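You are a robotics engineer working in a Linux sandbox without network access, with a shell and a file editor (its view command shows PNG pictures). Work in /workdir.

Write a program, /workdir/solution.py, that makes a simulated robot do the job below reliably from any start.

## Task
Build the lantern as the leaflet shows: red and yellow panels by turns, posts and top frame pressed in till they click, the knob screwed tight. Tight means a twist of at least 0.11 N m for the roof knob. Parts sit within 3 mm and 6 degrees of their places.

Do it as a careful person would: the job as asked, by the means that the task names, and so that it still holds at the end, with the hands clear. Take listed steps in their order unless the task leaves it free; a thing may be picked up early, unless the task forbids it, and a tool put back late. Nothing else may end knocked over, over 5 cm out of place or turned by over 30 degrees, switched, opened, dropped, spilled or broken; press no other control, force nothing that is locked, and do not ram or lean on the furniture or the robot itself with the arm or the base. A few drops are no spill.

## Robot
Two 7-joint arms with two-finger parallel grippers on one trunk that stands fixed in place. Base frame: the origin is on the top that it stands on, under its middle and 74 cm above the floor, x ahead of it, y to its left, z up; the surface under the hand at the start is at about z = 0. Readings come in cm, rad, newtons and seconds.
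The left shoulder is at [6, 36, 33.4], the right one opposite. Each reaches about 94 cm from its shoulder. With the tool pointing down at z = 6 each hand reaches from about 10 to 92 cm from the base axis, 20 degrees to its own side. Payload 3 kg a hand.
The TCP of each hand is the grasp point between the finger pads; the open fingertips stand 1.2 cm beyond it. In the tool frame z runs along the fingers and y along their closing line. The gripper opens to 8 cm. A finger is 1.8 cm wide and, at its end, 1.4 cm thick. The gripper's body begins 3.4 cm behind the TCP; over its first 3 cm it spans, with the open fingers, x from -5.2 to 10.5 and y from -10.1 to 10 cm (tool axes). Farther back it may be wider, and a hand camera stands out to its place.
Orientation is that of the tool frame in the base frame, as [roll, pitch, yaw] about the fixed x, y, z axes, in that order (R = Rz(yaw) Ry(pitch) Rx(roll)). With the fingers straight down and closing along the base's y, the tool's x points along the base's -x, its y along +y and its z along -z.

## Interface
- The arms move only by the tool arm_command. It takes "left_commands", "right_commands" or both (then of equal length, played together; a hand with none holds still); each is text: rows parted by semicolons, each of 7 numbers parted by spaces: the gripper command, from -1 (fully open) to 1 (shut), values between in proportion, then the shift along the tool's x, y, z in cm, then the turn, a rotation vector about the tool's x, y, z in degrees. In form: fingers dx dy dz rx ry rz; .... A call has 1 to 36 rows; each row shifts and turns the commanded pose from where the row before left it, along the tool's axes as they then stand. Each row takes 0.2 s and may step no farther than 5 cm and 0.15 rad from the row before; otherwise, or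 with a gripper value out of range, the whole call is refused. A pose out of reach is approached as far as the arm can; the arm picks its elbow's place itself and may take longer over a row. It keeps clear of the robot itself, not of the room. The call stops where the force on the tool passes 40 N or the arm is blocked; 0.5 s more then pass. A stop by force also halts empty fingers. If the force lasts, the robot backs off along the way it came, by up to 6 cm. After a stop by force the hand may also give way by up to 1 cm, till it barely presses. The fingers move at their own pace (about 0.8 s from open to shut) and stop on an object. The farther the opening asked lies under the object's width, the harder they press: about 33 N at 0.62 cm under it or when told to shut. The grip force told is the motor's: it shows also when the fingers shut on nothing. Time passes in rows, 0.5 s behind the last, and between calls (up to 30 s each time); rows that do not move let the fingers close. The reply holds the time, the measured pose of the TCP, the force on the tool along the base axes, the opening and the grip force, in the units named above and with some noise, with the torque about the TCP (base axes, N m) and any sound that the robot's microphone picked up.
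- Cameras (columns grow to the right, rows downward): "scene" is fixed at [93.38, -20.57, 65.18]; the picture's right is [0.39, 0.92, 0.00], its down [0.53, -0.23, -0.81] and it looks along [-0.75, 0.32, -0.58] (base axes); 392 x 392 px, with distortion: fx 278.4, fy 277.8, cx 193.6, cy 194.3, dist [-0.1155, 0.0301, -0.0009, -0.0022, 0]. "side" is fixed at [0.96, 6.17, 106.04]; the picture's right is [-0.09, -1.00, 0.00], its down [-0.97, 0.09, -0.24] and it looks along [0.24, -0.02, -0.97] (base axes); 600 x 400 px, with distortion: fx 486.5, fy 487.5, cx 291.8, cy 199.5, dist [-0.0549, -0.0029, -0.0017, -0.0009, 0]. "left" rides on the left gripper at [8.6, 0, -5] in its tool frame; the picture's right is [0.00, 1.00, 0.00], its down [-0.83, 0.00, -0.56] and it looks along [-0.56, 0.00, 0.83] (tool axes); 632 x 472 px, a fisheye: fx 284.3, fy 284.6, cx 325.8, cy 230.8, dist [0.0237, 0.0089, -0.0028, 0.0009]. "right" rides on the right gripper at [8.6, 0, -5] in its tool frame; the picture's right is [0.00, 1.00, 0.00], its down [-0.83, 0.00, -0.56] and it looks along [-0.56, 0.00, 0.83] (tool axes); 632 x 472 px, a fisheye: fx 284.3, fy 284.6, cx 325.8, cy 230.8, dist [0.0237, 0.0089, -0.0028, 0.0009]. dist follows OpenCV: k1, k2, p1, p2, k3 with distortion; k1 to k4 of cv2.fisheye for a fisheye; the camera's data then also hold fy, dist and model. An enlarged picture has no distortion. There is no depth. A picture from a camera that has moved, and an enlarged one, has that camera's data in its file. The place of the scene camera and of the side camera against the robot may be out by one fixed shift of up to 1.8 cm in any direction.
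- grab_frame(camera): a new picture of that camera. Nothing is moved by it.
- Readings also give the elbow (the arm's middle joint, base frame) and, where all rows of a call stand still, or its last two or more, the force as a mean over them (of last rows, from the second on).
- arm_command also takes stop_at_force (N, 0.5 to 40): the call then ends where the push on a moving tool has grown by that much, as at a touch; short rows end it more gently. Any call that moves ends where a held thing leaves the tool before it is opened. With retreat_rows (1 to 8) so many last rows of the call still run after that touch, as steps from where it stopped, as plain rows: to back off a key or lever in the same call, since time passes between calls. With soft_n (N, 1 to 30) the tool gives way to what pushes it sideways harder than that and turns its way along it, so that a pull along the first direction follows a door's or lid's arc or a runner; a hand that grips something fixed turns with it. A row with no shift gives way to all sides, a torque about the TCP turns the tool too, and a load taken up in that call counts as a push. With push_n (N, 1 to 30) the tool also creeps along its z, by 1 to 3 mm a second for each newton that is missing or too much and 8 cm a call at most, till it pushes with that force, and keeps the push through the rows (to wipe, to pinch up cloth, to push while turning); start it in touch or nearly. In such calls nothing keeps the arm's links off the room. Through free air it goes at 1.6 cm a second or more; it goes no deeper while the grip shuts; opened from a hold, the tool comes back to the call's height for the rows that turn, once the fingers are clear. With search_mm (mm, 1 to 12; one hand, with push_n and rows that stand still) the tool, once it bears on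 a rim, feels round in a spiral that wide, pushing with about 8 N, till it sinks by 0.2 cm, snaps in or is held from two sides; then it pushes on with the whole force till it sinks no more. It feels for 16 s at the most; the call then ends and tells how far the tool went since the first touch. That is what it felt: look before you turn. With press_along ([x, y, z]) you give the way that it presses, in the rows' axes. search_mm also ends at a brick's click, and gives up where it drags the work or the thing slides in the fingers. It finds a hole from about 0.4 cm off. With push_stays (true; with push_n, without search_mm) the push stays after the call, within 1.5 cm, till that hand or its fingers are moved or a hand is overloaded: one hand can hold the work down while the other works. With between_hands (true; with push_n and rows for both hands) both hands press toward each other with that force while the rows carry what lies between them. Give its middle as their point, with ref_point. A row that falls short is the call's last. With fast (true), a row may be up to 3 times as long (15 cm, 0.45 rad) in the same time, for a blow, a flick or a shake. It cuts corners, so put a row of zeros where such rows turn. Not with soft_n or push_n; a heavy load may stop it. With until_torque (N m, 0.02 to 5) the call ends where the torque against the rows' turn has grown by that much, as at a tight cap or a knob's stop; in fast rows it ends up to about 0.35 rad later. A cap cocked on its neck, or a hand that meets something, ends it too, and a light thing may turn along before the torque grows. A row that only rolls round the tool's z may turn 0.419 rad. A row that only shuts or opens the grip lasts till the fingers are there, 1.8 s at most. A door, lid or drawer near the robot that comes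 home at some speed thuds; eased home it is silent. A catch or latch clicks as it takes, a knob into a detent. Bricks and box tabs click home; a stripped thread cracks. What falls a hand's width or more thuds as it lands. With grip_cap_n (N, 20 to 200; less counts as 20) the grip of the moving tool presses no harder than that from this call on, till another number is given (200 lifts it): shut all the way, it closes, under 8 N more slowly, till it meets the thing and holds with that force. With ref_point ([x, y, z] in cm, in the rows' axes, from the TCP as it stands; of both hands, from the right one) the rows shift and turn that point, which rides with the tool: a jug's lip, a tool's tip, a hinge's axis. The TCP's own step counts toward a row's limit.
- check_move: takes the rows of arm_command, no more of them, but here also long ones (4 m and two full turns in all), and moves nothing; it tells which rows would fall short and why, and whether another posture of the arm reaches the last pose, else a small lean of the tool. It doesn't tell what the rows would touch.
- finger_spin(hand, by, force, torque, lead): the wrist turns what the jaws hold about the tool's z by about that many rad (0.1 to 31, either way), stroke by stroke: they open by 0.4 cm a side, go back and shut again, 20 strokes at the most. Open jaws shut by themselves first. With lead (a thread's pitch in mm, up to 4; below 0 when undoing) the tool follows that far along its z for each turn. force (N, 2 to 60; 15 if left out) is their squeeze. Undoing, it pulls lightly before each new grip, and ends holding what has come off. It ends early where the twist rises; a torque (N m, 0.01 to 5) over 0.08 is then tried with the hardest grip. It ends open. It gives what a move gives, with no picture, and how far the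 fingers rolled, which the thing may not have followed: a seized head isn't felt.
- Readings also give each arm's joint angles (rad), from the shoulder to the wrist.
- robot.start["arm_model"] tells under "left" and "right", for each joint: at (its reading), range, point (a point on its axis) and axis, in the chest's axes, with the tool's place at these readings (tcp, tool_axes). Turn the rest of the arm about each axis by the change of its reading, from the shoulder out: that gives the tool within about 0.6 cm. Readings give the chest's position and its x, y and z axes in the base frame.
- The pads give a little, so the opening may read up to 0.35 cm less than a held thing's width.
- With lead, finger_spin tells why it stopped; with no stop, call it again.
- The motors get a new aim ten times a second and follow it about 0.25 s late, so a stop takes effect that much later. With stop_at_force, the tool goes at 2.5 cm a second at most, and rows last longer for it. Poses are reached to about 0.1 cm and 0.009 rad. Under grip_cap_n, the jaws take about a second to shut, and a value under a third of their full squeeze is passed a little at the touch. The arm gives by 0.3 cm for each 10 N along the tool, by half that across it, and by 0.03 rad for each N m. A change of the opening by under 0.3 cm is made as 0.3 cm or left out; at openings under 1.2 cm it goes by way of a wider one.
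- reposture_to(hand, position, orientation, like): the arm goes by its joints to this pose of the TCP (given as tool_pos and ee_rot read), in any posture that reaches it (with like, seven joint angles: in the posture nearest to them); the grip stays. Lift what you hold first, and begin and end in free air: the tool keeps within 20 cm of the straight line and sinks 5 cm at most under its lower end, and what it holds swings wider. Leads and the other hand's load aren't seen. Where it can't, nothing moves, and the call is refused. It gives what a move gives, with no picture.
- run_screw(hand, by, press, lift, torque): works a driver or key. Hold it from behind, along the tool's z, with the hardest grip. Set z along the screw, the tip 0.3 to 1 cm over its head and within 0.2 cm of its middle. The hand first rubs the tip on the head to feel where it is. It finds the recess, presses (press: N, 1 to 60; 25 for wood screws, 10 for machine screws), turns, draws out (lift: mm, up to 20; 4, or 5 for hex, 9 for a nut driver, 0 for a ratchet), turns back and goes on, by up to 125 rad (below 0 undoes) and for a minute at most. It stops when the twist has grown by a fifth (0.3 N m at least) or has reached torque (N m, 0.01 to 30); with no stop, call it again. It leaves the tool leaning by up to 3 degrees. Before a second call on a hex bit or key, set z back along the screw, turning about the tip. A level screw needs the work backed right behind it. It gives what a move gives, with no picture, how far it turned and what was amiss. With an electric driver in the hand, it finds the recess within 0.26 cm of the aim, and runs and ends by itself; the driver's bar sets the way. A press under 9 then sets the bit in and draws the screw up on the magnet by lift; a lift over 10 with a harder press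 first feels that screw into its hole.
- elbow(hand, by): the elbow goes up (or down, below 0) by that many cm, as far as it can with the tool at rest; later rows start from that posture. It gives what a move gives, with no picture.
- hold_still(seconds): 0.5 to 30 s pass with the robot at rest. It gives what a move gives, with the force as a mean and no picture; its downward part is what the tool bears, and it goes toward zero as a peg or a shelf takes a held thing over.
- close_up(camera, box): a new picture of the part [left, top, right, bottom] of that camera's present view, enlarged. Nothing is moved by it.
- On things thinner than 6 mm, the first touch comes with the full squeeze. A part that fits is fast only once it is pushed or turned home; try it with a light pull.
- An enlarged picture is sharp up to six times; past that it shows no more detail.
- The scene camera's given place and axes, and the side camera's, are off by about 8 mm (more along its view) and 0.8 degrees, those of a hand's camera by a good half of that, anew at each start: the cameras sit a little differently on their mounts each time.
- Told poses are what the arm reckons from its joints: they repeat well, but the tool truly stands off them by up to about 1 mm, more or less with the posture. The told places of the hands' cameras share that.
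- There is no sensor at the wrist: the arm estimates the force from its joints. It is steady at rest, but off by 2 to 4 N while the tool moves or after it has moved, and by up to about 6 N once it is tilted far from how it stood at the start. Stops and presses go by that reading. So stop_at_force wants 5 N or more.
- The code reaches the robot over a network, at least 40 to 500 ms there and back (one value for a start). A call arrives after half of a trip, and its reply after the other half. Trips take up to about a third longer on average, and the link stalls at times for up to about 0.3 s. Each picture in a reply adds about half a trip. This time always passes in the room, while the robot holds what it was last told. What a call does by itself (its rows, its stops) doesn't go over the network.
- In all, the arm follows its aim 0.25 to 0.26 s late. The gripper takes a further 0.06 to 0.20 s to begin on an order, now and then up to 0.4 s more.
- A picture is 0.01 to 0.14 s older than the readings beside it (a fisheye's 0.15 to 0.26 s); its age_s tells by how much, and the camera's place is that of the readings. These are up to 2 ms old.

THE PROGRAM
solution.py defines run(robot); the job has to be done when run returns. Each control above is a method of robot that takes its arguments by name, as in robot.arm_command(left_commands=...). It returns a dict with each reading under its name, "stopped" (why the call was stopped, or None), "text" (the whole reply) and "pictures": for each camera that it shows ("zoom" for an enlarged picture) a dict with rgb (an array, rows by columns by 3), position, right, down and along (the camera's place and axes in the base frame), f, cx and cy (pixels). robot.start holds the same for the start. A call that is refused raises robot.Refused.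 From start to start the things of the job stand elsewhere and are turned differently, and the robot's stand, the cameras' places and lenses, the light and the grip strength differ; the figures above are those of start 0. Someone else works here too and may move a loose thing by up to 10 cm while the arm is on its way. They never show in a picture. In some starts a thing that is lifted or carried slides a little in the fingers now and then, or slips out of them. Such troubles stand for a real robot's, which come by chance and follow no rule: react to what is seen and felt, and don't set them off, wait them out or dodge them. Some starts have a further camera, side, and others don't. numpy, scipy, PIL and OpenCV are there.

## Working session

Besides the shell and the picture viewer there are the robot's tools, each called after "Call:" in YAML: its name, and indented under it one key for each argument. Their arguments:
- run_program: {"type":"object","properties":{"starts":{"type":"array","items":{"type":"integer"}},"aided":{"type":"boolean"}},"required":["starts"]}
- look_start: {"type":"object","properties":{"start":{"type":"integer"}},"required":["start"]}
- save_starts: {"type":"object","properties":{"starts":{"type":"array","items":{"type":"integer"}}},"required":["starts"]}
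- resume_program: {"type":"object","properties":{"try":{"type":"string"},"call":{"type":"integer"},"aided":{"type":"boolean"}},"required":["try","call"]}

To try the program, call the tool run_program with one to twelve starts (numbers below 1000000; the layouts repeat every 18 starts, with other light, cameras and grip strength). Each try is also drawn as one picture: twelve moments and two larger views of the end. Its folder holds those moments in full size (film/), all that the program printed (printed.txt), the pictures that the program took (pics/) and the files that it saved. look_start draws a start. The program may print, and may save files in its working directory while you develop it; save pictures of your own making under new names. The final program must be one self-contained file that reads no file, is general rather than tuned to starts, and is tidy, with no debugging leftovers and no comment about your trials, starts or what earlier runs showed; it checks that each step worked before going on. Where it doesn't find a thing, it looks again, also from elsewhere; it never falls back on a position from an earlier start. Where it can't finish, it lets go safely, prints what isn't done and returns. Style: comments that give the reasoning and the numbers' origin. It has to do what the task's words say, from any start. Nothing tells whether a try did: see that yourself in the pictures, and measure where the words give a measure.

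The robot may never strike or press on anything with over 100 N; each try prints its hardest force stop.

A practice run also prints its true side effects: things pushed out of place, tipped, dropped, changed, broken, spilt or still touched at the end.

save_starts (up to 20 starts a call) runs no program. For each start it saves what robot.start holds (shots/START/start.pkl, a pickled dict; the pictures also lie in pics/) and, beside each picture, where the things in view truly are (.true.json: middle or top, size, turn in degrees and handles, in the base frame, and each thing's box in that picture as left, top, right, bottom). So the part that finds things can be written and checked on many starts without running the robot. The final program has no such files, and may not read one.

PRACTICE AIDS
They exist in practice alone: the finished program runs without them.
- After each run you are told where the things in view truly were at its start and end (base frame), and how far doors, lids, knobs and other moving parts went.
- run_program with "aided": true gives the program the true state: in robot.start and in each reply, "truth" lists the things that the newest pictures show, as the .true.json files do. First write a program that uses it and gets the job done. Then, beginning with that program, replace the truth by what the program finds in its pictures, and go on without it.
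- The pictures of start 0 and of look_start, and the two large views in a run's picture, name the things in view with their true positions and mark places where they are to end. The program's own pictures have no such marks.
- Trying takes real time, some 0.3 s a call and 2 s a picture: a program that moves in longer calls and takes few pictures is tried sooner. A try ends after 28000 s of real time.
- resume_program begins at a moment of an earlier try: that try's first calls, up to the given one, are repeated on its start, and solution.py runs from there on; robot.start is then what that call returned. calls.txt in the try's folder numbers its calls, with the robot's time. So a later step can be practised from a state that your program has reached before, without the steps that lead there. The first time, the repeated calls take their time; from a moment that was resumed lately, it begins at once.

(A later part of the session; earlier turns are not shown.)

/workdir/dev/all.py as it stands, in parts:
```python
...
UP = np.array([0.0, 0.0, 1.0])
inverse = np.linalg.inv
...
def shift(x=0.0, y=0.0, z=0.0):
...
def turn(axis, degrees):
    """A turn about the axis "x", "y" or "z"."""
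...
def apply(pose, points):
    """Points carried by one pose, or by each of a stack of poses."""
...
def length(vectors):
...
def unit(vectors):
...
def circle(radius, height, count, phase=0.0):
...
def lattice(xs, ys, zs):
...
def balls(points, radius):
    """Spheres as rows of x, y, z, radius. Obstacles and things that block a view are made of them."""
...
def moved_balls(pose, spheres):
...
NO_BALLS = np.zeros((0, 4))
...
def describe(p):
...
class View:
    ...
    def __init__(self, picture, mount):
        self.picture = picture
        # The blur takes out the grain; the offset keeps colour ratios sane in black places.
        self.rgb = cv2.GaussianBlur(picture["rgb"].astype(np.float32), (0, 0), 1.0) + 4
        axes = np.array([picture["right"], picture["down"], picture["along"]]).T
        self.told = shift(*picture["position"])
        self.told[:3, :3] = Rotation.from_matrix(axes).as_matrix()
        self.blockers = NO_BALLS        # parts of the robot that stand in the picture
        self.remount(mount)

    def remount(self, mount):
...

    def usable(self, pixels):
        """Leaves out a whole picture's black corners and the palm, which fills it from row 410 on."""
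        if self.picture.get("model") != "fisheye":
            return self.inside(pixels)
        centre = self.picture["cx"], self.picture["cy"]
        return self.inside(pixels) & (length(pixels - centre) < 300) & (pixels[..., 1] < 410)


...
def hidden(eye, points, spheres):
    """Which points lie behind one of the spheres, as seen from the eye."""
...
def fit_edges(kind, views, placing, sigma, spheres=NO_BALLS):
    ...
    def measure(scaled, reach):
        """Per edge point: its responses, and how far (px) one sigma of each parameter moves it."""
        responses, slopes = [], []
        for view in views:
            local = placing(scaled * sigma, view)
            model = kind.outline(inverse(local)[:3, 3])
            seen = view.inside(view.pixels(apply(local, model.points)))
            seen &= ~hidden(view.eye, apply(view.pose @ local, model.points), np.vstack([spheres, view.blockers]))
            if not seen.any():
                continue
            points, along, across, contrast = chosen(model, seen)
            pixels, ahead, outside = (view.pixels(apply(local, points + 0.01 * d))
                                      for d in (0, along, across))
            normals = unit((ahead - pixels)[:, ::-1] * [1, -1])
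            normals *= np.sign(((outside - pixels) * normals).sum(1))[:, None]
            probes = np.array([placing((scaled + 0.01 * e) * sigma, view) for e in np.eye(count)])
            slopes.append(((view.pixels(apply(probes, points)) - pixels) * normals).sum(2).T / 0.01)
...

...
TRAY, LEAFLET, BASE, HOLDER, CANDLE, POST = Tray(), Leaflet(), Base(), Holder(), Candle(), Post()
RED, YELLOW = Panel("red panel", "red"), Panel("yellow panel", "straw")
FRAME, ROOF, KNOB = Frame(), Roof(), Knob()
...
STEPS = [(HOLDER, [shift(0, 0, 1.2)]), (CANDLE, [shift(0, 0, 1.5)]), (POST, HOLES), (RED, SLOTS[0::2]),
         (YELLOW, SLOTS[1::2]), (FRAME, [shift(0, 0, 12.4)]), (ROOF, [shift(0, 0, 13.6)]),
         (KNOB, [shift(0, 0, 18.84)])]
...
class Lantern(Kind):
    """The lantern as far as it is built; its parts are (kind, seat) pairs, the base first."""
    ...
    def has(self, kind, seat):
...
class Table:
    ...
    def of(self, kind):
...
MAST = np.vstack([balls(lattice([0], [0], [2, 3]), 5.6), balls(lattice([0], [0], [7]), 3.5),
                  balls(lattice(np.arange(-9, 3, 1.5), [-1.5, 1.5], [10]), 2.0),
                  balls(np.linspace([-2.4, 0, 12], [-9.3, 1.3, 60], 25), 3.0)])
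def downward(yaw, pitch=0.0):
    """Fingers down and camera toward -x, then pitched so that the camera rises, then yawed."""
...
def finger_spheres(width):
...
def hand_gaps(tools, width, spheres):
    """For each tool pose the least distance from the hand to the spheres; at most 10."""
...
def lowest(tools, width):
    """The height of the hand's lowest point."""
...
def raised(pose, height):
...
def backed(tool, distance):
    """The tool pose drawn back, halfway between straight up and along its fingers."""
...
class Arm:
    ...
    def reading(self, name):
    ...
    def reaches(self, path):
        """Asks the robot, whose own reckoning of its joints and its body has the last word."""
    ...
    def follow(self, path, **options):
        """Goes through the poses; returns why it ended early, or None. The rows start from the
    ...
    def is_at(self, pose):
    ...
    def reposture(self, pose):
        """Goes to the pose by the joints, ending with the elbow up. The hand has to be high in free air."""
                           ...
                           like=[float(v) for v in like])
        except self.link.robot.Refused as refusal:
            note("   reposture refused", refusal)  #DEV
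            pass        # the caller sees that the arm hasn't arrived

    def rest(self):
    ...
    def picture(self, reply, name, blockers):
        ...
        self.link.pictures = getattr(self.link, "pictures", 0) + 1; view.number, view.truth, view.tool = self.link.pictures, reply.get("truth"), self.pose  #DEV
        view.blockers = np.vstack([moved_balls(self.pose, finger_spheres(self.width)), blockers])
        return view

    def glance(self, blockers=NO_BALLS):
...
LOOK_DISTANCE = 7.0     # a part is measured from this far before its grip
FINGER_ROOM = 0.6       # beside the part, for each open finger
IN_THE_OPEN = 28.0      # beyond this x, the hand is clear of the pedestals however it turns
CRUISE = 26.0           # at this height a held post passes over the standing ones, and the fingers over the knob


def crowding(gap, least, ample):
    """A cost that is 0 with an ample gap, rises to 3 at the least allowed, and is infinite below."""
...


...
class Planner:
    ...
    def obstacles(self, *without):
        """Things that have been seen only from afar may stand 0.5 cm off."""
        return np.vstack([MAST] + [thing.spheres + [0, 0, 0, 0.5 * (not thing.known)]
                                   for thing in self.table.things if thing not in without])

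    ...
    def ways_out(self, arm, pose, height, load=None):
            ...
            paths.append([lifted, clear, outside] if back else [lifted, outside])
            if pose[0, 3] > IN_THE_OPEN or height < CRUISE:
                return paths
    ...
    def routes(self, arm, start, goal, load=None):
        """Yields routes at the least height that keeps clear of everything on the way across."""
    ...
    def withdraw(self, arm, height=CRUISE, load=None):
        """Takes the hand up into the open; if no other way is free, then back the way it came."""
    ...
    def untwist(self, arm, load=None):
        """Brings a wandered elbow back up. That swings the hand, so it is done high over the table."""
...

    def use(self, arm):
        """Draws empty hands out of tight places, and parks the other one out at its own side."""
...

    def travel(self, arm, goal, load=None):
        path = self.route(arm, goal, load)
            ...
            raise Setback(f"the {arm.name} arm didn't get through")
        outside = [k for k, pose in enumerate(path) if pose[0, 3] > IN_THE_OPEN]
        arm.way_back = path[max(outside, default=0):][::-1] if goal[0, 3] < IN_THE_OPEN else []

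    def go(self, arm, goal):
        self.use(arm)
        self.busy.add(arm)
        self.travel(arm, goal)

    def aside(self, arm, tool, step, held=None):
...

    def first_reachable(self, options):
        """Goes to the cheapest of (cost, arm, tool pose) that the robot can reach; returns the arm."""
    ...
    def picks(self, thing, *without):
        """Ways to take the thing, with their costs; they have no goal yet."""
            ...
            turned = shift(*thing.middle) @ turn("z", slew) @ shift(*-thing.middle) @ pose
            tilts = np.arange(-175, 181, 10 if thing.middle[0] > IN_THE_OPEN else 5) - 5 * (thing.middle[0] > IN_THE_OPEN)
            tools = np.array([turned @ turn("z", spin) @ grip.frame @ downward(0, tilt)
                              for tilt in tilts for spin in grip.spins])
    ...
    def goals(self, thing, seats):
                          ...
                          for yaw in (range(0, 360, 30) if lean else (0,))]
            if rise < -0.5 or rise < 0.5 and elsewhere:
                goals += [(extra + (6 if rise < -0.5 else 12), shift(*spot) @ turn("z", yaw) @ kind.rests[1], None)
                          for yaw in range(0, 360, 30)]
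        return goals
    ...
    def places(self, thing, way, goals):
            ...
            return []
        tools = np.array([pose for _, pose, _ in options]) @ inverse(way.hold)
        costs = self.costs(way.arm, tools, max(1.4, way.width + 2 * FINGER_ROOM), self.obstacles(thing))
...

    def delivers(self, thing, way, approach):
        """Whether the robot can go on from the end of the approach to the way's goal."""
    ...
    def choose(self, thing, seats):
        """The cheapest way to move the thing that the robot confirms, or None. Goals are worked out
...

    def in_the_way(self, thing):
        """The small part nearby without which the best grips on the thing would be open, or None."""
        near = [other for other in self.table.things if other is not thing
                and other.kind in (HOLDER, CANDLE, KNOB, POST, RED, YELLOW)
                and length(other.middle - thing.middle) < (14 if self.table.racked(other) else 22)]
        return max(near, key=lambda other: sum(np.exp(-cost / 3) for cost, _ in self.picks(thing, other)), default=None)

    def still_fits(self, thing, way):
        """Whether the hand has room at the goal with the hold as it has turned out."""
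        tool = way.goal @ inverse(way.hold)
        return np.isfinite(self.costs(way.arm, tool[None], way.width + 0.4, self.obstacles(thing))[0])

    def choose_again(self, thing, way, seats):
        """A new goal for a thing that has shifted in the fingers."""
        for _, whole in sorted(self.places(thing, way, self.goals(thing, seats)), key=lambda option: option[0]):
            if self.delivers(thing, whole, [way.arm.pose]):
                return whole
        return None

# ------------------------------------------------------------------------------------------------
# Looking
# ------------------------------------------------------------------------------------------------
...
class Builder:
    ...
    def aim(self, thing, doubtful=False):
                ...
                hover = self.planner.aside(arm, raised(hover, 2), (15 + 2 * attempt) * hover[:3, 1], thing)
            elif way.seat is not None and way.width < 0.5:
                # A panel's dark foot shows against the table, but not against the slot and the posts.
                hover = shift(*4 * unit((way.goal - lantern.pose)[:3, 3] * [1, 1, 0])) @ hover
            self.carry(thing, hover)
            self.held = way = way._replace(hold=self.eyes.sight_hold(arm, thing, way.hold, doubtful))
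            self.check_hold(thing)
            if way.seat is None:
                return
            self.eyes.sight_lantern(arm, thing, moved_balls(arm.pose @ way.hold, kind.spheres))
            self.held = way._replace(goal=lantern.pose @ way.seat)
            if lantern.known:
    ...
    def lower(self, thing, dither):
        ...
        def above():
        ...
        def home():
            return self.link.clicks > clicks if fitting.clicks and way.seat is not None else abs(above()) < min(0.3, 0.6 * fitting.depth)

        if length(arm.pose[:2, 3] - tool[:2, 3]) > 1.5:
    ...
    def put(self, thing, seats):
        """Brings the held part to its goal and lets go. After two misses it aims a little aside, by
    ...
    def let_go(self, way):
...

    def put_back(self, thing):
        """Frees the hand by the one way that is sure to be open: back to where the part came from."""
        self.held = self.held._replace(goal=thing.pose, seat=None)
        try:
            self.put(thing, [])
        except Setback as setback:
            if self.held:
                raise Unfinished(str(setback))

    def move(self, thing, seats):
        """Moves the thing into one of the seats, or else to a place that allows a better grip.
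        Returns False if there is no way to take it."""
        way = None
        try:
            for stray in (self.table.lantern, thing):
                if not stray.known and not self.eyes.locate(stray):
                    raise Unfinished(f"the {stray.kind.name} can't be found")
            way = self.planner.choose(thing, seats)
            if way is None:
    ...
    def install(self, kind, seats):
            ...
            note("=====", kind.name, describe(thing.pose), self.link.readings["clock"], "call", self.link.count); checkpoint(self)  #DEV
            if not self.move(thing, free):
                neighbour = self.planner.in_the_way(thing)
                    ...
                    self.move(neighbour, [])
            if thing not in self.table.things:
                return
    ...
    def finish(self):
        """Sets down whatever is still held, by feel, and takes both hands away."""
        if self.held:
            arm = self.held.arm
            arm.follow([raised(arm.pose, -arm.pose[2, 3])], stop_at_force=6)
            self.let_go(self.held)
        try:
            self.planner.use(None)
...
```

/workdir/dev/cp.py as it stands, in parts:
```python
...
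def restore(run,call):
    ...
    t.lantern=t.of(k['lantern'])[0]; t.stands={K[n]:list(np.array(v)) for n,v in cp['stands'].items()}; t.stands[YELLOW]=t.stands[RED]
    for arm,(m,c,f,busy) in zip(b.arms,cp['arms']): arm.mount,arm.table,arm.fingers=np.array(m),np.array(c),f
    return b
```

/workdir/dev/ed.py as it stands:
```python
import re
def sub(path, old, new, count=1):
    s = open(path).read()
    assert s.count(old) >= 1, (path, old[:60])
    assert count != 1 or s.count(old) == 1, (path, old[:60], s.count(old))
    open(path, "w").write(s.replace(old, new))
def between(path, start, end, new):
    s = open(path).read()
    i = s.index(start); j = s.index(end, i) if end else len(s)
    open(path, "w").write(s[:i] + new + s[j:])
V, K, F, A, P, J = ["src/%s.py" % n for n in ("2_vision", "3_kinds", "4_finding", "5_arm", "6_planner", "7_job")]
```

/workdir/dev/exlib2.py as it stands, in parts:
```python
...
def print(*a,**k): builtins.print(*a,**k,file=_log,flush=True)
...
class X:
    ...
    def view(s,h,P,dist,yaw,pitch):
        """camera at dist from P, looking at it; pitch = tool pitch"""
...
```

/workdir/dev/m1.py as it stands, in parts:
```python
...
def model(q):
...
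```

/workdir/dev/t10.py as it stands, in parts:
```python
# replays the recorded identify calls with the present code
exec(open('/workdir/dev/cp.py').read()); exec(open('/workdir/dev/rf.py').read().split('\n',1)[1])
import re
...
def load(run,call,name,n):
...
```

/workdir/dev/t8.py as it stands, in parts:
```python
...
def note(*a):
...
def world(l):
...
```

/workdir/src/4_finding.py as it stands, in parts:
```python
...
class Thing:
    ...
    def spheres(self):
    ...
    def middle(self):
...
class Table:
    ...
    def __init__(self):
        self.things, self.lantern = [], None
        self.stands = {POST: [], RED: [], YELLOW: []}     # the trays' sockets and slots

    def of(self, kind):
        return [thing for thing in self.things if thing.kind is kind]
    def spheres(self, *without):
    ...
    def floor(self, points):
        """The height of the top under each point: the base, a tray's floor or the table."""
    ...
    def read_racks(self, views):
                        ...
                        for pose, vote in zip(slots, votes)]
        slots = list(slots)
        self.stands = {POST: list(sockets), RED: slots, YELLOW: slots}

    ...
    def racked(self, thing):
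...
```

```bash
cd /workdir; python3 dev/lg.py 034_start44 "===== red" "SETBACK" -a | cut -c1-260 | tail -22; python3 dev/lg.py 034_start43 "===== red" "===== yellow" -a | cut -c1-220 | grep -B8 -A6 SETBACK
```

```text
 514 way? 6.6 right (27.79 40.65 10.20 t0.0 h-89 y91) -> (28.76 6.63 10.83 t0.1 h-144 y89) False right hand would fall short: row 7, 8, 9 (row 7: the arm would meet the other arm; short by 8.5 cm and 0.0 rad; no clear posture reac
 515 way? 7.3 right (27.79 40.65 10.20 t10.0 h-89 y-89) -> (28.76 6.63 10.83 t10.0 h90 y89) False right hand would fall short: row 11, 12, 13 (row 11: the arm would meet the other arm; short by 5.6 cm and 0.0 rad; no clear posture
 516 way? 7.6 right (27.79 40.65 10.20 t10.0 h-89 y91) -> (28.76 6.63 10.83 t10.0 h-91 y89) False right hand would fall short: row 7, 8, 9 (row 7: the arm would meet the other arm; short by 5.9 cm and 0.0 rad; no clear posture rea
 517 way? 8.4 right (27.79 40.65 10.90 t10.0 h-89 y-89) -> (28.76 6.63 11.53 t10.0 h90 y89) False right hand would fall short: row 11, 12, 13 (row 11: the arm would meet the other arm; short by 4.8 cm and 0.0 rad; no clear posture
 518 way? 8.7 right (27.79 40.65 10.90 t10.0 h-89 y91) -> (28.76 6.63 11.53 t10.0 h-91 y89) False right hand would fall short: row 7, 8, 9 (row 7: the arm would meet the other arm; short by 5.7 cm and 0.0 rad; no clear posture rea
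 519 way? 9.3 right (27.79 40.65 9.50 t10.0 h-89 y-89) -> (28.76 6.63 10.13 t10.0 h90 y89) False right hand would fall short: row 11, 12, 13 (row 11: the arm would meet the other arm; short by 5.8 cm and 0.0 rad; no clear posture 
 521 way? 9.6 right (27.79 40.65 9.50 t10.0 h-89 y91) -> (28.76 6.63 10.13 t10.0 h-91 y89) False right hand would fall short: row 7, 8, 9 (row 7: the arm would meet the other arm; short by 6.1 cm and 0.0 rad; no clear posture reac
 522 way? 10.6 right (27.79 40.65 10.90 t0.0 h91 y-89) -> (28.76 6.63 11.53 t0.1 h-144 y89) False right hand would fall short: row 11, 12, 13 (row 11: the arm would meet the other arm; short by 7.2 cm and 0.0 rad; no clear posture
 523 way? 10.7 right (27.79 40.65 10.90 t0.0 h-89 y91) -> (28.76 6.63 11.53 t0.1 h-144 y89) False right hand would fall short: row 7, 8, 9 (row 7: the arm would meet the other arm; short by 7.3 cm and 0.0 rad; no clear posture rea
 526 WAY 10.7 left (27.79 40.65 10.90 t30.0 h91 y91) -> (28.76 6.63 11.53 t30.0 h-91 y-91) True 0.3
 528 travel left (32.77 42.51 17.66 t30.0 h91 y91) [ 0.08 -0.056 -0.019 -0.002 -0.001 0.004] None via z40
 530 fit#45 red panel (27.75 40.67 0.60 T1.1 y90.7) sh 1.00 n50 err [ 0.04 0.07 -0. ] tilt 1 yaw -90.0
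 532 settle [ 0.02 -0.051 -0.029 0.004 0.001 -0.003]
 533 settle [ 0.003 0.128 0.034 -0.004 -0. -0.003]
 534 settle [ 0.033 -0.072 0.014 0.005 0.001 0.006]
 535 settle [ 0.013 0.048 0.014 -0.004 0.001 -0.004]
 535 settle [-0.087 -0.002 -0.026 -0. -0.003 0.002]
 537 gripped red panel 0.25 [ 0.009 -0. -0.01 ]
 545 REPOSTURE left hand would fall short: row 4, 5, 6, 7, 8, 9 (row 4: the arm would meet the robot's body; short by 6.7 cm and 0.663 rad; another posture of the arm reaches the last pose)
 552 UNTWIST left (42.03 40.74 39.94 t29.9 h92 y90) [-0.405 -0.527 0.016 2.435 0.497 1.45 1.068]
 553 ! 403 ['heard: thud, thud', 'stopped in row 1 (left hand): the held thing left the tool; the commanded pose is now the measured one']
 553 travel left (24.76 6.68 26.51 t30.0 h-91 y-91) [-17.253 -34.065 -13.456 -0.023 -0.003 3.122] stopped in row 1 (left hand): the held thing left the tool; the commanded pose is now the measured one via z40
 617 way? 7.4 right (24.75 30.68 10.20 t10.0 h-90 y-90) -> (35.98 -9.29 10.80 t10.0 h31 y32) False right hand would fall short: row 11, 12, 13 (row 11: the arm would meet the other arm; short by 4.0 cm and 0.0 rad; no cl
 619 way? 8.9 right (24.75 30.68 10.90 t10.0 h-90 y90) -> (35.98 -9.29 11.50 t10.0 h31 y-148) False right hand would fall short: row 6, 7 (row 6: the arm would meet the other arm; short by 3.0 cm and 0.0 rad; no clear po
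 620 way? 8.9 right (24.75 30.68 10.90 t10.0 h-90 y-90) -> (35.98 -9.29 11.50 t10.0 h31 y32) False right hand would fall short: row 11, 12, 13 (row 11: the arm would meet the other arm; short by 4.2 cm and 0.0 rad; no cl
 621 WAY 9.7 right (24.75 30.68 10.90 t20.0 h-90 y90) -> (35.98 -9.29 11.50 t20.0 h32 y-148) True 0.3
 625 travel right (29.74 29.44 17.79 t20.0 h-90 y90) [ 0.051 0.011 -0.096 -0.005 -0.001 -0.004] None via z26
 628 fit#54 red panel (24.57 30.48 0.59 T1.3 y90.1) sh 1.00 n50 err [ 0.04 -0.03 -0.01] tilt 2 yaw -90.0
 630 settle [-0.023 -0.031 0.013 0.001 0.003 0.004]
 632 ! 438 ["right hand out of reach, approached as far as the arm can: row 1 (row 1: the arm would meet the robot's body; "]
 632 SETBACK the hand met something on its way to the red panel
 632 ===== red panel (24.57 30.48 0.59 T1.3 y90.1) 737.6 call 438
 637 travel right (28.95 27.95 25.25 t15.0 h-30 y150) [-0.068 0.027 -0.017 0.001 -0.001 0.003] None via z26
 639 fit#55 red panel (24.62 30.40 0.59 T2.9 y90.3) sh 1.00 n50 err [ 0.1 -0.08 -0.02] tilt 3 yaw -90.0
 640 way? 5.0 right (25.07 30.43 9.48 t2.9 h4 y-90) -> (35.98 -9.29 10.10 t0.1 h-63 y32) False right hand would fall short: row 9 (row 9: the arm would meet the robot's body; short by 0.9 cm and 0.0 rad; no clear posture
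 642 WAY 6.4 right (25.11 30.43 10.18 t10.2 h-73 y-90) -> (35.98 -9.29 10.80 t10.0 h31 y32) True 0.3
 646 travel right (30.29 29.86 17.15 t10.2 h-73 y-90) [ 0.037 -0.05 -0.071 0.002 0.001 -0.004] None via z26
```

```bash
cd /workdir; python3 - <<'EOF'
import cv2,glob,numpy as np,json
ims=[]
for d in sorted(glob.glob('runs/03[124]_*'))[:24]:
    f=d+'/pics/000_scene.png'; im=cv2.imread(f)
    if im is None: continue
    m=json.load(open(f[:-3]+'json')); R=np.array([m['right'],m['down'],m['along']])
    for y in (-76,76):
        for z in (0,38):
            p=R@(np.array([14,y,z])-m['position']); 
            if p[2]>0: cv2.circle(im,(int(m['cx']+m['f']*p[0]/p[2]),int(m['cy']+m['f']*p[1]/p[2])),4,(0,255,0) if z else (0,0,255),-1)
    ims.append(cv2.resize(im,(320,320)))
ims+=[ims[0]*0]*(-len(ims)%6)
cv2.imwrite('/tmp/a.png',np.vstack([np.hstack(ims[k:k+6]) for k in range(0,len(ims),6)]))
EOF
```

```text
(no output)
```

View /tmp/a.png

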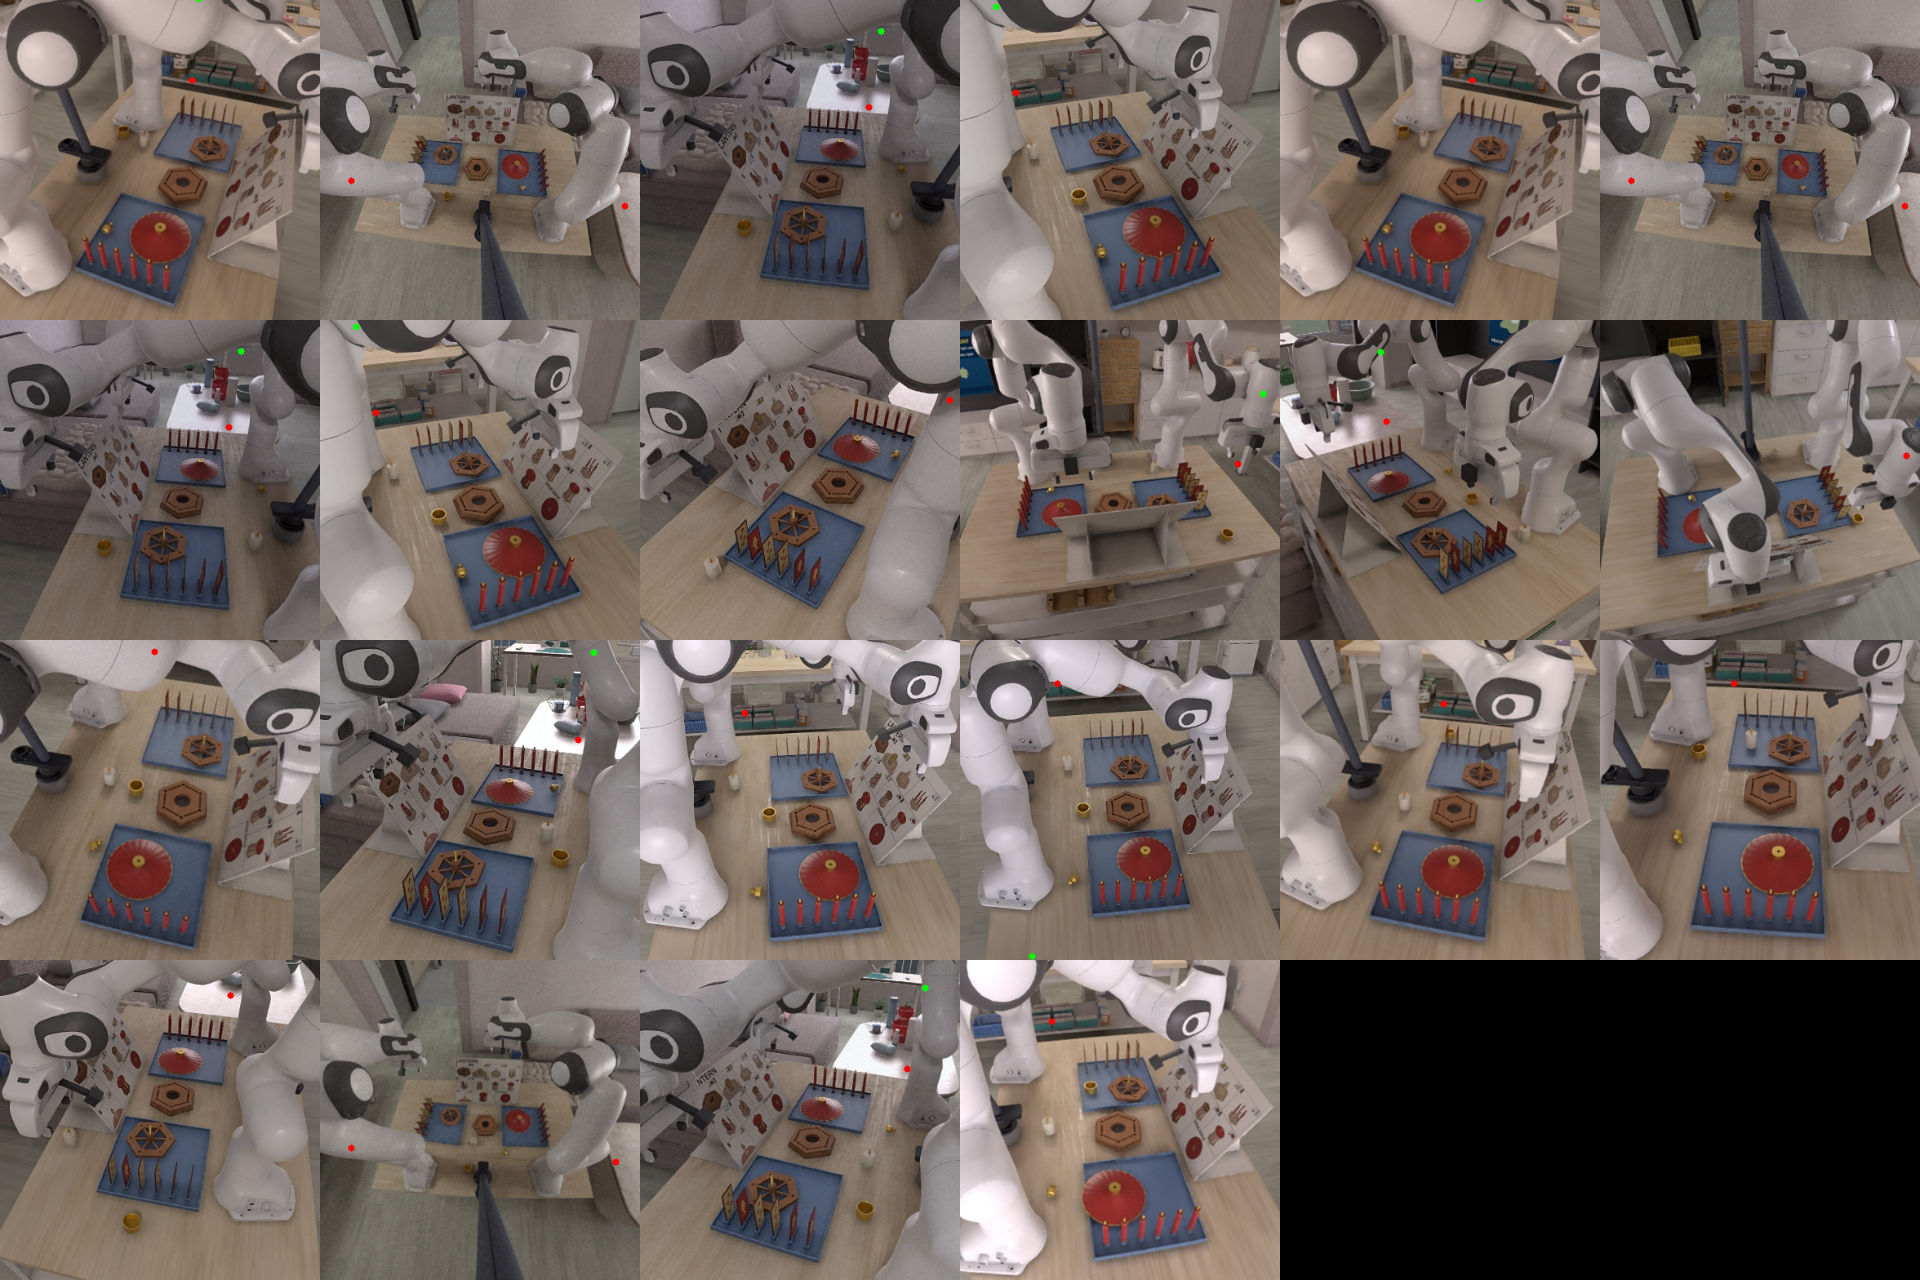

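```bash
cd /workdir; cat > /tmp/e4.py <<'EOF'
exec(open("dev/ed.py").read())
# --- palm
sub(V,'''        self.blockers = NO_BALLS        # parts of the robot that stand in the picture
''','''        self.blockers = NO_BALLS        # parts of the robot that stand in the picture
        self.palm = np.zeros(3)         # the normal of the plane through the eye behind which the palm hides all
''')
sub(V,'''    def usable(self, pixels):''','''    def sees(self, points, spheres):
        """Which points are hidden neither by the robot nor by the spheres."""
        return ((points - self.eye) @ self.palm >= 0) & ~hidden(self.eye, points, np.vstack([spheres, self.blockers]))

    def usable(self, pixels):''')
sub(V,'''            seen &= ~hidden(view.eye, apply(view.pose @ local, model.points), np.vstack([spheres, view.blockers]))''','''            seen &= view.sees(apply(view.pose @ local, model.points), spheres)''')
sub(A,'''        view.blockers = np.vstack([moved_balls(self.pose, finger_spheres(self.width)), blockers])
''','''        view.blockers = np.vstack([moved_balls(self.pose, finger_spheres(self.width)), blockers])
        view.palm = (self.pose @ turn("y", -68))[:3, 0]     # it begins 70 degrees from the fingers' direction
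''')
# --- racks, parking
sub(P,'''def crowding(''','''def in_the_open(pose):
    """Whether the hand is clear of the pedestals however it turns."""
    return pose[0, 3] > 28 or abs(pose[1, 3]) > 62


def crowding(''')
sub(P,'''IN_THE_OPEN = 28.0      # beyond this x, the hand is clear of the pedestals however it turns
''','')
sub(P,'''        return np.vstack([MAST] + [thing.spheres + [0, 0, 0, 0.5 * (not thing.known)]
                                   for thing in self.table.things if thing not in without])''','''        return np.vstack([MAST, self.table.racks] + [thing.spheres + [0, 0, 0, 0.5 * (not thing.known)]
                                                     for thing in self.table.things if thing not in without])''')
sub(F,'''        self.stands = {POST: [], RED: [], YELLOW: []}     # the trays' sockets and slots
''','''        self.stands = {POST: [], RED: [], YELLOW: []}     # the trays' sockets and slots
        self.racks = NO_BALLS                             # their walls, which are 1.6 cm high
''')
sub(F,'''        slots = list(slots)
''','''        self.racks = balls(np.vstack([*apply(sockets, UP[None]), *apply(slots, lattice(range(-2, 3), [0], [1]))]), 0.7)
        slots = list(slots)
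''')
sub(P,"if pose[0, 3] > IN_THE_OPEN or height < CRUISE:","if in_the_open(pose) or height < CRUISE:")
between(P,'''    def use(self, arm):''','''    def travel(''','''    def park(self, arm):
        """Swings the arm out to its own side, where it leaves the whole table to the other."""
        place = shift(14, 76 * arm.side, 38) @ downward(80 * arm.side)
        self.withdraw(arm, 38)
        if arm.pose[2, 3] > 35:
            arm.reposture(place)
        if not arm.is_at(place):
            self.travel(arm, place)
        self.busy.remove(arm)

    def use(self, arm):
        """Parks the other arm, and draws this one out of a tight place. Arms with a load stay."""
        for other in self.arms:
            if other is not arm and other in self.busy and not other.shut:
                self.park(other)
        if arm in self.busy and not arm.shut:
            if not in_the_open(arm.pose):
                self.withdraw(arm)
            if arm.twisted:
                note("twisted", arm.reading("joint angles"))  #DEV
                self.untwist(arm)

''')
sub(P,'''        outside = [k for k, pose in enumerate(path) if pose[0, 3] > IN_THE_OPEN]
        arm.way_back = path[max(outside, default=0):][::-1] if goal[0, 3] < IN_THE_OPEN else []''','''        outside = [k for k, pose in enumerate(path) if in_the_open(pose)]
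        arm.way_back = [] if in_the_open(goal) else path[max(outside, default=0):][::-1]''')
sub(P,'''            tilts = np.arange(-175, 181, 10 if thing.middle[0] > IN_THE_OPEN else 5) - 5 * (thing.middle[0] > IN_THE_OPEN)
''','''            tilts = np.arange(-180, 180, 10 if in_the_open(pose) else 5)
''')
sub(P,'''    def first_reachable(''','''    def overlooking(self, arm, tool, rise):
        """A leaning hand's camera looks past what lies under it. So that hand rises, to lift its
        load over the posts, and stands back till the lantern is well within its picture."""
        for back in range(0, 21, 3):
            pose = shift(*(rise * (back > 0) * UP - back * unit(tool[:3, 2] * [1, 1, 0]))) @ tool
            x, _, z = (inverse(pose) @ self.table.lantern.pose)[:3, 3] - arm.camera[:3, 3]
            if tool[2, 2] < -0.9 or 3 < np.degrees(np.arctan2(-x, z)) < 55:
                break
        return pose

    def first_reachable(''')
sub(J,'''            elif way.seat is not None and way.width < 0.5:
                # A panel's dark foot shows against the table, but not against the slot and the posts.
                hover = shift(*4 * unit((way.goal - lantern.pose)[:3, 3] * [1, 1, 0])) @ hover
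''','''            elif way.seat is not None:
                # A panel's dark foot shows against the table, but not against the slot and the posts.
                outward = 4 * (way.width < 0.5) * unit((way.goal - lantern.pose)[:3, 3] * [1, 1, 0])
                hover = self.planner.overlooking(arm, shift(*outward) @ hover, RED.fitting.hover - kind.fitting.hover)
''')
# --- goals
sub(P,'''            if rise < -0.5 or rise < 0.5 and elsewhere:
                goals += [(extra + (6 if rise < -0.5 else 12), shift(*spot) @ turn("z", yaw) @ kind.rests[1], None)
                          for yaw in range(0, 360, 30)]''','''            # What is upside down has to lie first. Anything else is laid down only as a last resort.
            if rise < -0.5 or elsewhere and (rise < 0.5 or kind in self.table.stands):
                goals += [(extra + (6 if rise < -0.5 else 12 + 8 * rise), shift(*spot) @ turn("z", yaw) @ rest, None)
                          for yaw in range(0, 360, 30) for rest in kind.rests[1:]]''')
between(P,'''        tools = np.array([pose for _, pose, _ in options]) @ inverse(way.hold)''','''    def delivers(''','''        poses = np.array([pose for _, pose, _ in options])
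        tools = poses @ inverse(way.hold)
        # The fingertips have to stay above the top. A part that is laid down may fall the last bit.
        lift = np.maximum(0, 0.1 + self.table.floor(tools[:, :3, 3]) - lowest(tools, way.width))
        poses[:, 2, 3] += lift
        costs = self.costs(way.arm, poses @ inverse(way.hold), max(1.4, way.width + 2 * FINGER_ROOM), self.obstacles(thing))
        costs += [cost for cost, _, _ in options] + np.where(lift > 1.1 * (poses[:, 2, 2] < 0.5), np.inf, 3 * lift)
        final = np.array([seat is not None for _, _, seat in options])
        if kind is KNOB:
            # It is screwed on by turning about the tool's axis.
            costs[final & (tools[:, 2, 2] > -0.996)] = np.inf
        best = [k for group in (final, ~final) for k in np.flatnonzero(group)[np.argsort(costs[group])[:4]]]
        return [(costs[k], way._replace(goal=poses[k], seat=options[k][2])) for k in best if np.isfinite(costs[k])]

    def approach(self, way):
        """A path to the way's pick that the robot confirms, or None."""
        self.use(way.arm)
        paths = (path + [way.tool] for path in self.routes(way.arm, way.arm.pose, backed(way.tool, LOOK_DISTANCE)))
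        return next((path for path in paths if way.arm.reaches(path)), None)

''')
sub(P,'''                self.use(arm)
                paths = (path + [way.tool] for path in self.routes(arm, arm.pose, backed(way.tool, LOOK_DISTANCE)))
                approach = next((path for path in paths if arm.reaches(path)), None)
''','''                approach = self.approach(way)
''')
between(P,'''    def in_the_way(''','''    def still_fits(''','''    def in_the_way(self, thing):
        """A small part that has to move before the thing can, or None."""
        others = [other for other in self.table.things if other is not thing and other.kind.small]
        if thing.kind in self.table.stands and not self.table.racked(thing):
            # A hand that leans far can stand it up only at the rack's far end.
            end = max(self.table.stands[thing.kind], key=lambda stand: stand[0, 3])
            for other in others:
                if length(other.pose[:3, 3] - end[:3, 3]) < 1.2:
                    return other
        options = []
        for cost, way in sorted(self.picks(thing, *others), key=lambda option: option[0])[:80]:
            path = np.array([backed(way.tool, distance) for distance in (0, 3.5, LOOK_DISTANCE)])
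            blocking = [other for other in others if hand_gaps(path, way.opening, other.spheres).min() < 0.7]
            if blocking:
                options.append((cost + 5 * len(blocking), way, blocking))
        for _, way, blocking in sorted(options, key=lambda option: option[0])[:20]:
            if self.approach(way):
                return min(blocking, key=lambda other: length(other.middle - thing.middle))
        return None

''')
between(J,'''            if not self.move(thing, free):''','''            if thing not in self.table.things:''','''            mover = thing
            for _ in range(3):      # what is in its way may be hemmed in too
                if mover is None or self.move(mover, free if mover is thing else []):
                    break
                mover = self.planner.in_the_way(mover)
                note("in the way", mover and mover.kind.name, mover and describe(mover.pose))  #DEV
''')
# --- set-downs
sub(J,'''            return self.link.clicks > clicks if fitting.clicks and way.seat is not None else abs(above()) < min(0.3, 0.6 * fitting.depth)
''','''            if way.seat is None:
                return above() < 0.6
            return self.link.clicks > clicks if fitting.clicks else abs(above()) < min(0.3, 0.6 * fitting.depth)
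''')
between(J,'''    def put_back(''','''    def move(''','''    def put_back(self, thing):
        """Frees the hand by the way that is surest to be open: back to where the part came from."""
        self.held = self.held._replace(goal=thing.pose, seat=None)
        try:
            self.put(thing, [])
        except Setback:
            if self.held:
                thing.pose = self.set_down()

    def set_down(self):
        """Lets go of the held part where it first touches, straight below; returns its pose there."""
        way = self.held
        way.arm.follow([raised(way.arm.pose, -way.arm.pose[2, 3])], stop_at_force=6)
        pose = way.arm.pose @ way.hold
        self.let_go(way)
        return pose

''')
sub(J,'''        """Sets down whatever is still held, by feel, and takes both hands away."""
        if self.held:
            arm = self.held.arm
            arm.follow([raised(arm.pose, -arm.pose[2, 3])], stop_at_force=6)
            self.let_go(self.held)
''','''        """Sets down whatever is still held, and takes both hands away."""
        if self.held:
            self.set_down()
''')
sub(A,'''        except self.link.robot.Refused as refusal:
            note("   reposture refused", refusal)  #DEV
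            pass        # the caller sees that the arm hasn't arrived
''','''        except self.link.robot.Refused as refusal:
            print(f"The {self.name} arm keeps its posture: {refusal}")
''')
EOF
python3 /tmp/e4.py; grep -n IN_THE_OPEN src/*.py; python3 - <<'EOF'
s=open('/workdir/dev/t8.py').read()
s=s.replace("    return b\ndef dry","    tb.racks=balls(np.vstack([*apply(np.array(tb.stands[POST]),UP[None]),*apply(np.array(sl),lattice(range(-2,3),[0],[1]))]),0.7)\n    return b\ndef dry")
s=s[:s.index("def dry")]+'''def mv(b,th,free):
    tb=b.table; print('%-8s'%th.kind.name[:8],end='')
    w=b.planner.choose(th,free)
    if w is None: print('NONE',describe(th.pose)); return False
    if w.seat is not None:
        tb.things.remove(th); tb.lantern.kind=Lantern((*tb.lantern.kind.parts,(th.kind,w.seat))); return True
    th.pose=w.goal; th.set_down+=1
    if th.kind is KNOB and w.goal[2,2]>.8: th.pose=shift(*w.goal[:2,3],tb.floor(w.goal[None,:3,3])[0])
    return True
def dry(b,kind,seats):
    tb=b.table
    for rep in range(6):
        th=max(tb.of(kind),key=lambda t:(not tb.racked(t) or t.set_down>0,t.pose[0,3]))
        free=[s for s in seats if not tb.lantern.kind.has(kind,s)]
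        m=th
        for _ in range(3):
            if m is None or mv(b,m,free if m is th else []): break
            m=b.planner.in_the_way(m); print('  in the way',m and m.kind.name,m and describe(m.pose))
        if th not in tb.things: return
    print('FAIL'); tb.things.remove(th); tb.lantern.kind=Lantern((*tb.lantern.kind.parts,(kind,free[0])))
if __name__=='__main__':
  for l in map(int,sys.argv[1:]):
    b=world(l); print('LAYOUT',l)
    for kind,seats in STEPS:
        for _ in seats: dry(b,kind,seats)
'''
open('/workdir/dev/t8.py','w').write(s)
s=open('/workdir/dev/cp.py').read()
s=s.replace("    for arm,(m","    t.racks=balls(np.vstack([*apply(np.array(t.stands[POST]),UP[None]),*apply(np.array(t.stands[RED]),lattice(range(-2,3),[0],[1]))]),0.7)\n    for arm,(m")
open('/workdir/dev/cp.py','w').write(s)
EOF
(timeout 500 python3 dev/t8.py 11 > /tmp/d11.txt 2>&1 & timeout 500 python3 dev/t8.py 10 > /tmp/d10.txt 2>&1; wait); cut -c1-150 /tmp/d11.txt /tmp/d10.txt
```

```text
LAYOUT 11
candle h  10 WAY 3.3 right (20.19 13.23 2.60 t0.0 h171 y-9) -> (36.25 5.58 3.80 t0.0 h151 y-29) True 4.5
candle  NONE (18.70 40.30 0.00 T0.0 y101.0)
  in the way red panel (29.20 40.48 0.60 T0.0 y90.5)
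red pane  13 WAY 31.2 left (29.20 40.48 9.50 t70.0 h91 y91) -> (31.00 62.90 2.20 t20.0 h90 y-90) False 0.3
candle    14 WAY 8.7 left (18.70 40.30 4.05 t35.0 h41 y-139) -> (36.25 5.58 5.55 t35.0 h31 y-149) True 3.6
post      15 WAY 0.1 right (48.93 -30.97 10.00 t0.0 h1 y-179) -> (31.08 2.52 10.60 t0.0 h61 y-119) True 1.2
post      16 WAY 0.4 right (44.73 -31.02 10.00 t0.0 h16 y-164) -> (36.31 -0.42 10.60 t0.0 h136 y-44) True 1.2
post      19 WAY 1.1 right (40.53 -31.07 10.00 t10.0 h1 y-179) -> (31.02 8.52 10.60 t10.0 h-119 y61) True 1.2
post      21 WAY 1.5 left (36.33 -31.12 10.00 t0.0 h-44 y136) -> (41.41 8.64 10.60 t0.0 h-134 y46) True 1.2
post      23 WAY 1.6 left (32.13 -31.16 10.00 t0.0 h166 y-14) -> (41.48 2.64 10.60 t0.0 h-134 y46) True 1.2
post      26 WAY 1.6 left (27.93 -31.21 10.00 t5.0 h76 y-104) -> (36.18 11.58 10.60 t5.0 h-14 y166) True 1.2
red pane  26 WAY 8.9 left (31.00 64.30 2.40 t60.0 h90 y90) -> (38.97 10.01 11.50 t30.0 h-29 y151) True 0.3
red pane  27 WAY 1.8 left (46.00 40.64 9.50 t0.0 h-89 y91) -> (38.89 1.11 10.10 t0.0 h-149 y31) True 0.3
red pane  27 WAY 4.7 left (33.40 40.52 9.50 t0.0 h91 y-89) -> (31.05 5.52 10.10 t0.0 h91 y-89) True 0.3
yellow p  27 WAY 0.2 left (50.20 40.67 9.50 t0.0 h-89 y91) -> (33.70 1.05 10.10 t0.0 h-29 y151) True 0.3
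yellow p  28 WAY 2.3 left (41.80 40.60 9.50 t0.0 h91 y-89) -> (41.44 5.64 10.10 t0.0 h91 y-89) True 0.3
yellow p  28 WAY 2.2 left (37.60 40.56 9.50 t0.0 h-89 y91) -> (33.60 10.05 10.10 t0.0 h31 y-149) True 0.3
top fram  29 WAY 0.2 left (44.71 26.36 4.30 t0.0 h17 y-163) -> (36.25 5.58 16.10 t0.0 h-44 y136) True 2.2
roof      30 WAY 0.4 right (41.16 -15.39 5.20 t0.0 h-5 y175) -> (36.25 5.58 18.20 t0.0 h151 y-29) True 3.0
knob     135 WAY 12.9 left (15.47 -8.78 1.54 t15.0 h176 y-4) -> (33.65 53.80 2.17 t55.0 h30 y30) False 2.55
knob     137 WAY 0.9 left (34.00 54.00 1.45 t0.0 h-15 y165) -> (36.25 5.58 20.29 t0.0 h-44 y136) True 2.55
LAYOUT 10
candle h   3 WAY 4.0 left (31.96 51.78 2.60 t0.0 h129 y-51) -> (30.74 4.09 3.80 t0.0 h-173 y7) True 4.5
candle     4 WAY 2.0 left (57.40 30.00 4.05 t10.0 h112 y-68) -> (30.74 4.09 5.55 t10.0 h-8 y172) True 3.6
post       7 WAY 1.2 right (38.06 -31.21 10.00 t20.0 h14 y-166) -> (25.95 0.47 10.60 t20.0 h67 y-113) True 1.2
post       9 WAY 1.5 left (33.86 -31.15 10.00 t0.0 h-46 y134) -> (31.48 -1.86 10.60 t0.0 h-143 y37) True 1.2
post      11 WAY 1.4 left (29.66 -31.09 10.00 t0.0 h134 y-46) -> (36.26 1.76 10.60 t0.0 h-23 y157) True 1.2
post      13 WAY 1.6 left (25.46 -31.03 10.00 t5.0 h14 y-166) -> (35.52 7.72 10.60 t5.0 h-53 y127) True 1.2
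post      16 WAY 2.3 left (21.26 -30.97 10.00 t20.0 h29 y-151) -> (29.99 10.05 10.60 t20.0 h-8 y172) True 1.2
post      21 WAY 5.2 left (17.06 -30.91 10.00 t30.0 h29 y-151) -> (25.21 6.43 10.60 t30.0 h-83 y97) True 1.2
red pane  21 WAY 3.6 left (36.14 40.56 9.50 t0.0 h90 y-90) -> (33.87 -0.05 10.10 t0.0 h-143 y37) True 0.3
red pane  23 WAY 12.8 left (23.54 40.46 10.20 t30.0 h0 y0) -> (36.14 40.56 10.20 t30.0 h0 y0) False 4.4
red pane  23 WAY 3.9 left (36.14 40.56 9.50 t0.0 h90 y-90) -> (32.76 8.88 10.10 t0.0 h-23 y157) True 0.3
red pane  24 WAY 20.1 left (19.34 40.43 11.60 t45.0 h0 y0) -> (36.14 40.56 11.60 t45.0 h0 y0) False 4.4
red pane  24 WAY 4.0 left (36.14 40.56 9.50 t0.0 h90 y-90) -> (25.58 3.45 10.10 t0.0 h97 y-83) True 0.3
yellow p  25 WAY 1.2 left (40.34 40.59 9.50 t0.0 h90 y-90) -> (28.72 -0.69 10.10 t0.0 h-23 y157) True 0.3
yellow p  25 WAY 5.0 right (31.94 40.53 10.20 t10.0 h-90 y90) -> (27.60 8.24 10.80 t10.0 h-143 y37) True 0.3
yellow p  26 WAY 3.6 right (27.74 40.49 9.50 t5.0 h-90 y-90) -> (35.89 4.74 10.10 t5.0 h97 y97) True 0.3
top fram  27 WAY 1.3 right (33.73 24.38 4.30 t0.0 h162 y-18) -> (30.74 4.09 16.10 t0.0 h7 y-173) True 2.2
roof      27 WAY 0.8 left (31.78 -17.26 5.20 t0.0 h-157 y23) -> (30.74 4.09 18.20 t0.0 h-173 y7) True 3.0
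knob      61 WAY 20.6 left (5.46 -11.42 1.42 t5.0 h-79 y101) -> (44.74 53.27 1.42 t5.0 h30 y-150) False 2.55
knob      85 WAY 19.5 left (44.74 53.27 1.59 t20.0 h-150 y30) -> (45.79 54.00 1.76 t50.0 h-0 y-0) False 2.55
knob      85 WAY 0.2 left (46.00 54.00 1.45 t0.0 h30 y-150) -> (30.74 4.09 20.29 t0.0 h172 y-8) True 2.55
```

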